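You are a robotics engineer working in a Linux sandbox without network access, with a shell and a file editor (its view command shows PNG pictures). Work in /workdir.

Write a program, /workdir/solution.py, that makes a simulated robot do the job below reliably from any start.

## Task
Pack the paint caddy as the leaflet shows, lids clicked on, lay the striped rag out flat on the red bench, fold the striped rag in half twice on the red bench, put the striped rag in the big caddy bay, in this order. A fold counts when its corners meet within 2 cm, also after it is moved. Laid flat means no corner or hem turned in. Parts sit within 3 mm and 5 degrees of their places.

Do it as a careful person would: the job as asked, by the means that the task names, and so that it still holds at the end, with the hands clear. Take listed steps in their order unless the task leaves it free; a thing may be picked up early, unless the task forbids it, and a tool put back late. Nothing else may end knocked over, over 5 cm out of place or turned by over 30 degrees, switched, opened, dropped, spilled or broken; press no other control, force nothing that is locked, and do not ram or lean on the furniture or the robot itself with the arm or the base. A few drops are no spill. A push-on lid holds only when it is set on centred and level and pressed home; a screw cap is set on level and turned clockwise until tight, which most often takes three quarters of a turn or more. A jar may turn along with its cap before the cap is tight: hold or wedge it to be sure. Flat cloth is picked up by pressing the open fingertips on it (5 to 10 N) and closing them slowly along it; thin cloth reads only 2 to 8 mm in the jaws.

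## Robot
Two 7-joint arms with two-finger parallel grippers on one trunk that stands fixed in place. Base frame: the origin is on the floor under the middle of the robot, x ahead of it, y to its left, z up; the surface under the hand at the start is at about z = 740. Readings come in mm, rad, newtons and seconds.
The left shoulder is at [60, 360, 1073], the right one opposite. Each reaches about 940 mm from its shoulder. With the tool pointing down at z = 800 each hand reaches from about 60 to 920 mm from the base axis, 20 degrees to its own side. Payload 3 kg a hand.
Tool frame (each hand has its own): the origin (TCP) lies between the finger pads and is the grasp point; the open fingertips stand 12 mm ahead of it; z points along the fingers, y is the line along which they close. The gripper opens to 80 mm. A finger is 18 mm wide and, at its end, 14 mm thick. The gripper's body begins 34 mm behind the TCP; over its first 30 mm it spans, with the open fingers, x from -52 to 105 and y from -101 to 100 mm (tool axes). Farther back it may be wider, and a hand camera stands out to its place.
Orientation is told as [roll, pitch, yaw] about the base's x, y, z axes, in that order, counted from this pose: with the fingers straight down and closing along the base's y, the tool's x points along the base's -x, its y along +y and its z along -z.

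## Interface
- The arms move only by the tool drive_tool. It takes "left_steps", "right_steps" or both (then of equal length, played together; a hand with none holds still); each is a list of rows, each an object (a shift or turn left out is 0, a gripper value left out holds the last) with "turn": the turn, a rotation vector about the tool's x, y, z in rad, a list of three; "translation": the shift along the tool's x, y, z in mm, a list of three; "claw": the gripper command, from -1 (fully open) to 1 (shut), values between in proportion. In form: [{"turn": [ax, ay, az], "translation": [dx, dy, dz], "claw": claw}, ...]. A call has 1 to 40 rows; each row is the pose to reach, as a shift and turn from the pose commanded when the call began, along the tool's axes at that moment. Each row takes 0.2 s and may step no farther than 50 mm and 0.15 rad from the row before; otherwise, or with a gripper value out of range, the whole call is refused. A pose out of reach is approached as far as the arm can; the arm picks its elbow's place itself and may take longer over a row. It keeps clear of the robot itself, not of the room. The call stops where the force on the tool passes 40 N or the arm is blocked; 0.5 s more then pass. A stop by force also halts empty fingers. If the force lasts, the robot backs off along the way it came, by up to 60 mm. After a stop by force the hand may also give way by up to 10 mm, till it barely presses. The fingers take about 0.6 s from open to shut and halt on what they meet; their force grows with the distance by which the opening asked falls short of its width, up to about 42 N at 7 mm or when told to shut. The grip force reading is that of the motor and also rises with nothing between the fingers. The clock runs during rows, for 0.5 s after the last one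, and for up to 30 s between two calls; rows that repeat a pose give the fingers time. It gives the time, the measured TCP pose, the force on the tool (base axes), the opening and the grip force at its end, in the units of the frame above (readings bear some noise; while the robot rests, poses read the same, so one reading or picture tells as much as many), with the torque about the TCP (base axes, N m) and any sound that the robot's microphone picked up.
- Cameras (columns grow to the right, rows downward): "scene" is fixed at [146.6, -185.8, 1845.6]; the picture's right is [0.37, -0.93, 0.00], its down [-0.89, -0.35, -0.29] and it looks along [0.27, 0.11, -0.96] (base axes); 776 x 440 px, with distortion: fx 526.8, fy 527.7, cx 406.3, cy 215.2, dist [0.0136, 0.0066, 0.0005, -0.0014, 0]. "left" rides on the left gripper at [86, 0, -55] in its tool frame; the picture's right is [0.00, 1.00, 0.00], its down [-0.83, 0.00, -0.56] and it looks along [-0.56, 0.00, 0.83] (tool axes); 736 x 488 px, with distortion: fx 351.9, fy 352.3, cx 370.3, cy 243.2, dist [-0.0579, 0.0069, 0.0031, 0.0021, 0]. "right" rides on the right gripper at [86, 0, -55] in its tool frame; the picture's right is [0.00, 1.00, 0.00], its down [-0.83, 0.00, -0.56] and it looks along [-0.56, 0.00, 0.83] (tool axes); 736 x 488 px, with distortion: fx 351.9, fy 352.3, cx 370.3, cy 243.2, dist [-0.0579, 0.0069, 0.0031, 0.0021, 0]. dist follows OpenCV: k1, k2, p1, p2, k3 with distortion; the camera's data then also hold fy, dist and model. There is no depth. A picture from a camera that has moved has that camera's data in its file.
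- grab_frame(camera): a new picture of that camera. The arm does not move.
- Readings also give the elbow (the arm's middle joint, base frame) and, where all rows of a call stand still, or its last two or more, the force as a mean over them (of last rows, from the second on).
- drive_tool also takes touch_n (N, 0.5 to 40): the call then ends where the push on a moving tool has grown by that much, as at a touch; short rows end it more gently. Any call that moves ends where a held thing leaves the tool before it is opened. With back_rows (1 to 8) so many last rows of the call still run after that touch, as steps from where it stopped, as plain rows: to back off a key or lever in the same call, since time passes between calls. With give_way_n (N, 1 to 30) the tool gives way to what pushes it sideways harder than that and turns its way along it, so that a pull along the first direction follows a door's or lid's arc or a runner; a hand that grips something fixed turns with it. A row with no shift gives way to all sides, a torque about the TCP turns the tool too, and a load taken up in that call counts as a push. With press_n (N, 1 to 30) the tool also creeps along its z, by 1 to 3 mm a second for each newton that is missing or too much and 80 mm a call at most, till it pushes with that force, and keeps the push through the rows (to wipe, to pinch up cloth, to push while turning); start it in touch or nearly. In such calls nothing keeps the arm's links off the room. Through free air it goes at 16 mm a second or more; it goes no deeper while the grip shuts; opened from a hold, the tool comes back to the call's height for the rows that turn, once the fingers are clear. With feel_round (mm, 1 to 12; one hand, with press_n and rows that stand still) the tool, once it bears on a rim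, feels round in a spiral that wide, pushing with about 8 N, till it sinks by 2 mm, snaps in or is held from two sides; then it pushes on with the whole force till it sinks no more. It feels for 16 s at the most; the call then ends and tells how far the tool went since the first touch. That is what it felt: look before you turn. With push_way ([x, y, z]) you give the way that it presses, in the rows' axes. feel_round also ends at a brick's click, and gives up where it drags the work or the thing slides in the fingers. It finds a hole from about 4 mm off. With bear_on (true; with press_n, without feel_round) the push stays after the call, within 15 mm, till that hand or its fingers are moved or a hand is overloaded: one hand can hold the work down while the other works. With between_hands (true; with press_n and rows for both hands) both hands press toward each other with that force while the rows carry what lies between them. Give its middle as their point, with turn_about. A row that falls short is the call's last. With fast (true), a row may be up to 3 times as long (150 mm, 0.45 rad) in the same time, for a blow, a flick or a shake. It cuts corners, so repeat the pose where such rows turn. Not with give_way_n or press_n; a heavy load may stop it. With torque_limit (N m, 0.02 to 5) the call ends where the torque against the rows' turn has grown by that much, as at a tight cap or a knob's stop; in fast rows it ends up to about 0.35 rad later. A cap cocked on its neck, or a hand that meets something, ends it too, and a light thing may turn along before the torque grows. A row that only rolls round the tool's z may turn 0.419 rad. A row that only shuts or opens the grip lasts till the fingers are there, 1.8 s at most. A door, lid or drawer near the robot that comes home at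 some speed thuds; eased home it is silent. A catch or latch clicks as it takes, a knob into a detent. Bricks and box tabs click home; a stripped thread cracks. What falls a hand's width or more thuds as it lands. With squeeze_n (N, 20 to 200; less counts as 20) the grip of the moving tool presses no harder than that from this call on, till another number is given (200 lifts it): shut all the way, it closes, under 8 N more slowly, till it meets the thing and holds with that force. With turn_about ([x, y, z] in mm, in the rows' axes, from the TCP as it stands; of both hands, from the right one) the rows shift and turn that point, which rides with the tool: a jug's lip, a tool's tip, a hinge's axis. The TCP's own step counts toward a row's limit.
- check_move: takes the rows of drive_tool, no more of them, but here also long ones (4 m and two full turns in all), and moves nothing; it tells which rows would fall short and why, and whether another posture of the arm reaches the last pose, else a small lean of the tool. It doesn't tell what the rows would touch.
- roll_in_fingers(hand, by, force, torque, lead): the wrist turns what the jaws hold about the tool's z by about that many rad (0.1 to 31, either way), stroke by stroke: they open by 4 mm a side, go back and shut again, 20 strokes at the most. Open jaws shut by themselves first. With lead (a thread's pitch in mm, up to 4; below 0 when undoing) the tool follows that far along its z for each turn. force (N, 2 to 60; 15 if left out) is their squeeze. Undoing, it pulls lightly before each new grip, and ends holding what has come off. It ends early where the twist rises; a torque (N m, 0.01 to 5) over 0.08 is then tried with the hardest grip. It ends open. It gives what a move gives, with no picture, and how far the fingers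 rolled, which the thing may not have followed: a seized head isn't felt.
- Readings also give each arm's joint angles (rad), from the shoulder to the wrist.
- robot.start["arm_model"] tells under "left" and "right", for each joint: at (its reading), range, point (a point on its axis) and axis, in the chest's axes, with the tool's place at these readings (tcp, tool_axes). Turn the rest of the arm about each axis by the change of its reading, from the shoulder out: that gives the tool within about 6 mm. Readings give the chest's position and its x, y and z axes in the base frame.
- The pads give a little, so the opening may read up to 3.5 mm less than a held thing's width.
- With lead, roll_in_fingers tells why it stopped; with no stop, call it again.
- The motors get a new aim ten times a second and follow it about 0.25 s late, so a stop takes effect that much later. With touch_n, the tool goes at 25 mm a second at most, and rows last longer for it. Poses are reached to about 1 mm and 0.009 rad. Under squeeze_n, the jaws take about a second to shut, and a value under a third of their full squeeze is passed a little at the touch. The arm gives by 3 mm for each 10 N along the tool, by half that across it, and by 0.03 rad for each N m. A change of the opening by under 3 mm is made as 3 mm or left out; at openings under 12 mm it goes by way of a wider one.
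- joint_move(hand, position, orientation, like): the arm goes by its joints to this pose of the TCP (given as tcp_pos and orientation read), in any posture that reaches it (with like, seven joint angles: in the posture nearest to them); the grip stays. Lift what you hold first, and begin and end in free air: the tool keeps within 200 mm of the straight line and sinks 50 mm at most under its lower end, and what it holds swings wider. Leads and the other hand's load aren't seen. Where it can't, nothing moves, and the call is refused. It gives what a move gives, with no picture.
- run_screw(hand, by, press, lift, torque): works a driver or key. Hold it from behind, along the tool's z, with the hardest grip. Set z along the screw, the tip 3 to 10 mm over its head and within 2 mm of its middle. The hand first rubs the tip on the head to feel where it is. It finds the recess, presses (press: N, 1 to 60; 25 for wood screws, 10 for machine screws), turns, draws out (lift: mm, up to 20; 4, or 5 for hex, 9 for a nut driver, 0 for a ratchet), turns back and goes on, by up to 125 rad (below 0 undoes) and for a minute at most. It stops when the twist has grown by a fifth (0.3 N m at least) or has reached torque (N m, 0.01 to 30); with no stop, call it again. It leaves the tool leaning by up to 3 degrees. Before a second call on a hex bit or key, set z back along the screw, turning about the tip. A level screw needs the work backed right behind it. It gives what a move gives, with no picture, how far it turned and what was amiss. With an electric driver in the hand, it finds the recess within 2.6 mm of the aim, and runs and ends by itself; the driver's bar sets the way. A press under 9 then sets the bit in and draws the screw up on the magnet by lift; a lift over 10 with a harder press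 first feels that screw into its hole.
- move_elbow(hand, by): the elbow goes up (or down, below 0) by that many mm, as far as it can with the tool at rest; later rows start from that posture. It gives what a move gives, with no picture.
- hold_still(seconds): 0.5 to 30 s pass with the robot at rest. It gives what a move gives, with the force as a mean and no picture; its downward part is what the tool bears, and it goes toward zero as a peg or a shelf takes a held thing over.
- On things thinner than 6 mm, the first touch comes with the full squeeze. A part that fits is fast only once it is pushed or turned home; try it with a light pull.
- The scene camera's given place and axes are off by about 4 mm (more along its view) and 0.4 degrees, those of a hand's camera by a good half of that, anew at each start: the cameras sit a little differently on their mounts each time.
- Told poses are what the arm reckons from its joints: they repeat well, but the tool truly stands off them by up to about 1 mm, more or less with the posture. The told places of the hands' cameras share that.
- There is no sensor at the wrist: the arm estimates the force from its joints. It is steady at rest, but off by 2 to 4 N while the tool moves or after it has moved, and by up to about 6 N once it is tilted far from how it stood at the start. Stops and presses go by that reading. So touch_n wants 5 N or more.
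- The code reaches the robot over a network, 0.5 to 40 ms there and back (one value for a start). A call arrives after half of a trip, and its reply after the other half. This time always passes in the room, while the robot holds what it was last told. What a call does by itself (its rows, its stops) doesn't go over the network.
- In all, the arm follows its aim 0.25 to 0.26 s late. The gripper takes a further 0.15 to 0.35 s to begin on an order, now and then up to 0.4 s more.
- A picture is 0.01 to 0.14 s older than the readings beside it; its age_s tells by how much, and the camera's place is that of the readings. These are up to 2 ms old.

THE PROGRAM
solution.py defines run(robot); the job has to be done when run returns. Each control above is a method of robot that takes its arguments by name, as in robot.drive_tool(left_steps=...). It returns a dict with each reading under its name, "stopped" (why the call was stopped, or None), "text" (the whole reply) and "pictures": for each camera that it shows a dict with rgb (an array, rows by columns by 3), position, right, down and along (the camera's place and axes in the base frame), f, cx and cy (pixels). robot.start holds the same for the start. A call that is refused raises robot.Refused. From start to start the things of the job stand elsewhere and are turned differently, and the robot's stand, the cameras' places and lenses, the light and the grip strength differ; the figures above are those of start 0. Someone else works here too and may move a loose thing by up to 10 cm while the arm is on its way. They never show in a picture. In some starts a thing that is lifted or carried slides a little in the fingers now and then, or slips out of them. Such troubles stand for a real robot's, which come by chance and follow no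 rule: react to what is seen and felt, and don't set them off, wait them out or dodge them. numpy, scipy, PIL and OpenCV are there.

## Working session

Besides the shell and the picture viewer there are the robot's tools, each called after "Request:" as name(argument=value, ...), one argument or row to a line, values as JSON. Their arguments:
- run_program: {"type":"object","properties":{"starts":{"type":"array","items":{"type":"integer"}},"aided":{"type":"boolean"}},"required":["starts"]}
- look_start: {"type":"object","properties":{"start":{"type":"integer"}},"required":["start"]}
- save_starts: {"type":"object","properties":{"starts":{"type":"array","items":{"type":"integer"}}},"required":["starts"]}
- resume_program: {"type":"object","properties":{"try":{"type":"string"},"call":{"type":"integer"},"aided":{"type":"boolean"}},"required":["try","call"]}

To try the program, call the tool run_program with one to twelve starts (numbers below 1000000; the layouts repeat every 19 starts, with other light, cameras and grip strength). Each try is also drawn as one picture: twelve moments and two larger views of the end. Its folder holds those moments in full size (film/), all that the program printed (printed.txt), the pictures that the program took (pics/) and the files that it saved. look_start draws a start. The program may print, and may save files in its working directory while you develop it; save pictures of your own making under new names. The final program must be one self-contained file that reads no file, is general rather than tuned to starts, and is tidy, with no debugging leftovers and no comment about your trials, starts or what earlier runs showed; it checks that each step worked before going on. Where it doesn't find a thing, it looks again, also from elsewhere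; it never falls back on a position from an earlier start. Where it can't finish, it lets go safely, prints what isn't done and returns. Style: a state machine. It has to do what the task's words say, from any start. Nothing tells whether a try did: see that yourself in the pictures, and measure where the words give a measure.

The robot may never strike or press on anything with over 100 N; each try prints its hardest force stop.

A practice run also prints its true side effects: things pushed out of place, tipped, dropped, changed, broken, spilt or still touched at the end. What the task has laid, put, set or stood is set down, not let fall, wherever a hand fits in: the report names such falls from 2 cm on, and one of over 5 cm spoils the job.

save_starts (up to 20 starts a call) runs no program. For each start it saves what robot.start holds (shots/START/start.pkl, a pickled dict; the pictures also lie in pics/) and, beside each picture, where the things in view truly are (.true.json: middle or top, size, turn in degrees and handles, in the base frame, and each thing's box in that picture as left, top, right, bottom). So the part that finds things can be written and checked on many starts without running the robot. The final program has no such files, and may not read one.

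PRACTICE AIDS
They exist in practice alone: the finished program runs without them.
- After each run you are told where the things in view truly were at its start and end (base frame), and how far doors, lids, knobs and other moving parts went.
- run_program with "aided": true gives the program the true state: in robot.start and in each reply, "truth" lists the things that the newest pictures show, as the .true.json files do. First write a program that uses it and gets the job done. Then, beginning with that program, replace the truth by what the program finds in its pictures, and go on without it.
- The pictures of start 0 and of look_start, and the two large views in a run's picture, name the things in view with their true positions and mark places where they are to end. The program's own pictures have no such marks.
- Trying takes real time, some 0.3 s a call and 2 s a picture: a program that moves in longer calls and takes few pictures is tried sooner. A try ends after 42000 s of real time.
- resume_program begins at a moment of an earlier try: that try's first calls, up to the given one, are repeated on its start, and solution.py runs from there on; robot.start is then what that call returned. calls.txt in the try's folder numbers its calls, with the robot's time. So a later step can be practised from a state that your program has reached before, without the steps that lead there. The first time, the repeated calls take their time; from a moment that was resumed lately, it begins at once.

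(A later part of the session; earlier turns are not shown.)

```bash
cd /workdir; for s in 153 155 156 157 158 160 162 163 165 167 168 169; do echo -n "$s: "; grep -E "^(==|Setback|CRASH)" runs/042_start$s/printed.txt | awk '/^==/{ if($2=="READ_RAG"||$2=="CHOOSE"||$2=="PICK"||$2=="SEAT_POT"||$2=="FIT_LID") next; n=$2; sub("_RAG","",n); if(n=="FOLD_ONCE") n="F1@"$NF; if(n=="FOLD_TWICE") n="F2"; if(n=="SMOOTH") n="s"; if(n=="RECOVER") next; printf "%s ", n; next} {sub("Setback in [A-Z_]*: ",""); printf "[%s] ", substr($0,1,38)}'; echo; done | cut -c1-1500
```

```text
153: SURVEY SET_DOWN [the move was stopped (stopped in row 1] SURVEY SEARCH NUDGE SEARCH SET_DOWN SET_DOWN SET_DOWN SET_DOWN SET_DOWN LAY_BRUSH TRIM_BRUSH CHECK_CADDY HANG SPAN HANG SPAN SPREAD SPREAD [a hand fell short of its aim] SPREAD s s SPREAD s s HANG SPAN SPREAD s s SPREAD s s SPREAD s s [the move was stopped (stopped in row 2] HANG SPAN SPREAD s s SPREAD s s SPREAD s s [the move was stopped (stopped in row 5] HANG SPAN SPREAD s s SPREAD s F1@4573 F2 UNCURL STOW TURN STOW CHECK_BAY CENTRE CHECK_BAY 
155: SURVEY SET_DOWN SET_DOWN SET_DOWN SET_DOWN SET_DOWN LAY_BRUSH TRIM_BRUSH CHECK_CADDY HANG SPAN SPREAD s s [the move was stopped (stopped in row 2] SPREAD s s SPREAD s s HANG SPAN SPREAD s s SPREAD s F1@2580 HANG HANG [the move was stopped (stopped in row 9] HANG SPAN SPREAD s s SPREAD s F1@3533 F2 UNCURL STOW TURN STOW CHECK_BAY CENTRE CHECK_BAY HANG HANG SPAN SPREAD s s SPREAD s F1@4715 F2 UNCURL STOW TURN STOW CHECK_BAY 
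156: SURVEY SET_DOWN SET_DOWN SET_DOWN SET_DOWN LAY_BRUSH TRIM_BRUSH CHECK_CADDY HANG HANG SPAN SPREAD s s SPREAD s F1@1344 HANG HANG HANG HANG SPAN SPREAD s F1@2559 F2 UNCURL STOW TURN STOW CHECK_BAY HANG SPAN SPREAD SPREAD s s SPREAD s s SPREAD s s HANG SPAN SPREAD s s SPREAD s s [the move was stopped (stopped in row 8] [the move was stopped (stopped in row 7] HANG HANG HANG HANG SPAN [the move was stopped (stopped in row 2] SPREAD [the rag's edge does not come taut] [CRASH Traceback (most recent call last] 
157: SURVEY SET_DOWN SET_DOWN [the move was stopped (stopped in row 6] SURVEY SEARCH SET_DOWN SET_DOWN SET_DOWN LAY_BRUSH TRIM_BRUSH CHECK_CADDY HANG SPAN SPREAD s F1@1030 F2 UNCURL STOW TURN STOW TURN STOW CHECK_BAY HANG HANG SPAN SPREAD s s SPREAD s s SPREAD s s SPREAD s F1@3317 [it found no way there; nothing moved] HANG SPAN SPREAD s s SPREAD s F1@4073 F2 UNCURL STOW TURN STOW TURN STOW TURN STOW TURN STOW TURN STOW TURN STOW TURN STOW TURN STOW TURN STOW TURN STOW TURN STOW TURN STOW TURN STOW TURN STOW TURN STOW TURN STOW TURN STOW TURN STOW TURN STOW TURN STOW TURN STOW TURN STOW TURN STOW TURN STOW TURN STOW TURN STOW TURN STOW TURN STOW TURN STOW TURN STOW TURN STOW CHECK_BAY CENTRE CHECK_BAY 
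158: SURVEY SET_DOWN SET_DOWN SET_DOWN SET_DOWN [the move was stopped (stopped in row 5] SURVEY SEARCH SET_DOWN SET_DOWN LAY_BRUSH TRIM_BRUSH CHECK_CADDY HANG SPAN SPREAD HANG SPAN SPREAD s F1@1563 HANG [the move was stopped (stopped in row 1] HANG [the move was stopped (stopped in row 5] HANG HANG HANG HANG SPAN HANG SPAN HANG SPAN SPREAD SPREAD s s SPREAD SPREAD s F1@3944 F2 UNCURL STOW TURN STOW CHECK_BAY 
160: SURVEY SET_DOWN SET_DOWN SET_DOWN SET_DOWN SET_DOWN SET_DOWN LAY_BRUSH TRIM_BRUSH CHECK_CADDY HANG [the rag is not in the left hand] HANG SPAN HANG SPAN SPREAD s s SPREAD s F1@1701 F2 HANG HANG HANG [the move was stopped (stopped in row 6] HANG HANG HANG SPAN SPREAD s s SPREAD s s SPREAD s s [the rag is not in the left hand] HANG SPAN SPREAD s s [the move was stopped (stopped in row 1] SPREAD SPREAD s s HANG SPAN SPREAD [a hand fell short of its aim] s s SPREAD [a hand fell short of its aim] s F1@5134 [a hand fell short of its aim] HANG HANG HANG [CRASH Traceback (most recent call last] 
162: SURVEY SET_DOWN SET_DOWN SET_DOWN SET_DOWN SET_DOWN LAY_BRUSH TRIM_BRUSH CHECK_CADDY HANG [the rag is not in the left hand] HANG HANG SPAN SPREAD s s SPREAD s F1@1555 F2 UNCURL HANG HANG SPAN SPREAD s s SPREAD s F1@2891 HANG HANG HANG HANG [the move was stopped (stopped in row 5] HANG HANG SPAN SPREAD s s SPREAD s F1@4281 F2 UNCURL STOW TURN STOW CHECK_BAY 
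163: SURVEY SET_DOWN [the move was stopped (stopped in row 5] SURVEY SEARCH SET_DOWN SET_DOWN SET_DOWN SET_DOWN [the move was stopped (stopped in row 3] SET_DOWN [the move was stopped (stopped in row 1] SET_DOWN [the move was stopped (stopped in row 1] SET_DOWN [the move was stopped (stopped in row 1] SET_DOWN [the fingers met something on their way] SURVEY [the fingers met something on their way] SURVEY [the fingers met something on their way] SURVEY [the fingers met something on their way] SURVEY [the fingers met something on their way] SURVEY [the fingers met something on their way] SURVEY [the move was stopped (stopped in row 1] SURVEY [the fingers met something on their way] SURVEY [the move was stopped (stopped in row 9] SURVEY [the move was stopped (stopped in row 1] SURVEY [the yellow lid was not where it had be] SURVEY [the yellow lid was not where it had be] SURVEY [the move was stopped (stopped in row 1] SURVEY [the yellow lid was not where it had be] SURVEY [the fingers met something on their way] SURVEY [the yellow lid was not where it had be] SURVEY [the yellow lid was not where it had be] SURVEY [the fingers met something on their way] SURVEY [the move was stopped (stopped in row 9] SURVEY [the move was stopped (stopped in row 1] SURVEY [the yellow lid was not where it had be] SURVEY [the fingers met something on their way] SURVEY [the fingers met something on their way] SURVEY [the yellow lid was not where it had be] SURVEY [the move was stopped (stopped in ro
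165: SURVEY SET_DOWN SET_DOWN SET_DOWN SET_DOWN SET_DOWN SET_DOWN LAY_BRUSH TRIM_BRUSH CHECK_CADDY HANG SPAN HANG [the move was stopped (stopped in row 3] HANG SPAN SPREAD SPREAD [the move was stopped (stopped in row 4] HANG [the move was stopped (stopped in row 9] HANG HANG SPAN SPREAD s SPREAD s s SPREAD s s SPREAD s s HANG SPAN [the move was stopped (stopped in row 1] HANG SPAN SPREAD SPREAD s F1@3950 F2 UNCURL STOW TURN STOW CHECK_BAY 
167: SURVEY SET_DOWN SET_DOWN [the move was stopped (stopped in row 4] SURVEY SEARCH SET_DOWN [the move was stopped (stopped in row 5] SURVEY SEARCH SET_DOWN [the move was stopped (stopped in row 4] SURVEY SEARCH SET_DOWN [the move was stopped (stopped in row 5] SURVEY SEARCH SET_DOWN [the move was stopped (stopped in row 4] SURVEY SEARCH SET_DOWN SET_DOWN SET_DOWN SET_DOWN SET_DOWN LAY_BRUSH TRIM_BRUSH CHECK_CADDY HANG SPAN SPREAD s s SPREAD s F1@1404 HANG HANG HANG HANG [the rag is not in the left hand] HANG HANG SPAN SPREAD s s SPREAD s s SPREAD s s SPREAD s s HANG SPAN HANG SPAN SPREAD s s SPREAD s s SPREAD s s SPREAD s F1@4865 HANG SPAN SPREAD [a hand fell short of its aim] s s SPREAD s [CRASH Traceback (most recent call last] 
168: SURVEY SET_DOWN SET_DOWN LAY_BRUSH TRIM_BRUSH CHECK_CADDY HANG SPAN SPREAD s s SPREAD s F1@1104 F2 UNCURL STOW TURN STOW CHECK_BAY HANG SPAN SPREAD [the rag's edge does not come taut] HANG SPAN SPREAD s s SPREAD s F1@3093 F2 UNCURL STOW TURN STOW TURN STOW CHECK_BAY CENTRE CHECK_BAY HANG SPAN SPREAD s s SPREAD s F1@4367 HANG SPAN SPREAD s s SPREAD s F1@5054 F2 UNCURL STOW TURN STOW CHECK_BAY CENTRE CHECK_BAY 
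169: SURVEY SET_DOWN [the move was stopped (stopped in row 1] SURVEY SEARCH SET_DOWN SET_DOWN SET_DOWN SET_DOWN SET_DOWN [the move was stopped (stopped in row 8] SURVEY SEARCH LAY_BRUSH TRIM_BRUSH CHECK_CADDY HANG SPAN SPREAD s s SPREAD s F1@1370 F2 UNCURL STOW TURN STOW CHECK_BAY HANG SPAN SPREAD s F1@2606 F2 UNCURL HANG SPAN SPREAD s F1@3270 HANG SPAN SPREAD s s F1@3803 HANG SPAN SPREAD s s F1@4365 HANG SPAN SPREAD [a hand fell short of its aim] s F1@4839 F2 UNCURL STOW TURN STOW CHECK_BAY CENTRE CHECK_BAY 
```

```bash
cd /workdir; wc -l parts/*.py; ls dev | head -100
```

```text
   235 parts/10_motion.py
   531 parts/20_sight.py
   283 parts/30_cell.py
   601 parts/40_pack.py
   163 parts/45_cloth.py
   671 parts/50_rag.py
    54 parts/90_main.py
  2538 total
45_cloth_031.py.txt
45_cloth_041.py.txt
50_rag_023.py.txt
50_rag_026.py.txt
50_rag_031.py.txt
50_rag_032.py.txt
50_rag_033.py.txt
50_rag_034.py.txt
50_rag_041.py.txt
50_rag_tandem.py.txt
base0.py
build.sh
cam.py
colstat.py
ctx.py
cu.py
e1.py
e10.py
e2.py
e3.py
e4.py
e4_016.py
e4_021.py
e5.py
e6.py
e7.py
e8.py
e9.py
ed.py
evalsight.py
fz.py
last.sh
lg.sh
lib.py
mksite.py
mont.py
pm.sh
rl.py
rs.sh
rx.py
s_2.py
s_b.py
s_corner.py
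s_corner2.py
s_f1.py
s_f1b.py
s_face.py
s_flip.py
s_fold.py
s_o.py
s_pre.py
s_q.py
s_st.py
s_stow.py
s_stow2.py
s_turn.py
s_w.py
site.py.txt
spy.py
summ.py
t2.py
t_a.py
t_cal.py
t_confirm.py
t_dry.py
t_edge.py
t_f2.py
t_feas.py
t_heap.py
t_hem.py
t_hold.py
t_leaf.py
t_mount.py
t_rag.py
t_rag2.py
t_sc.py
t_sc2.py
t_slide.py
t_survey.py
t_z.py
tail.py
v024.py
v031.py
v033.py
v034.py
v041.py
v042.py
v_c2.py
v_cu.py
v_f1.py
v_f2.py
v_flat.py
v_gs.py
v_hem.py
v_span.py
v_spread.py
v_st.py
v_stow.py
x7.py
```

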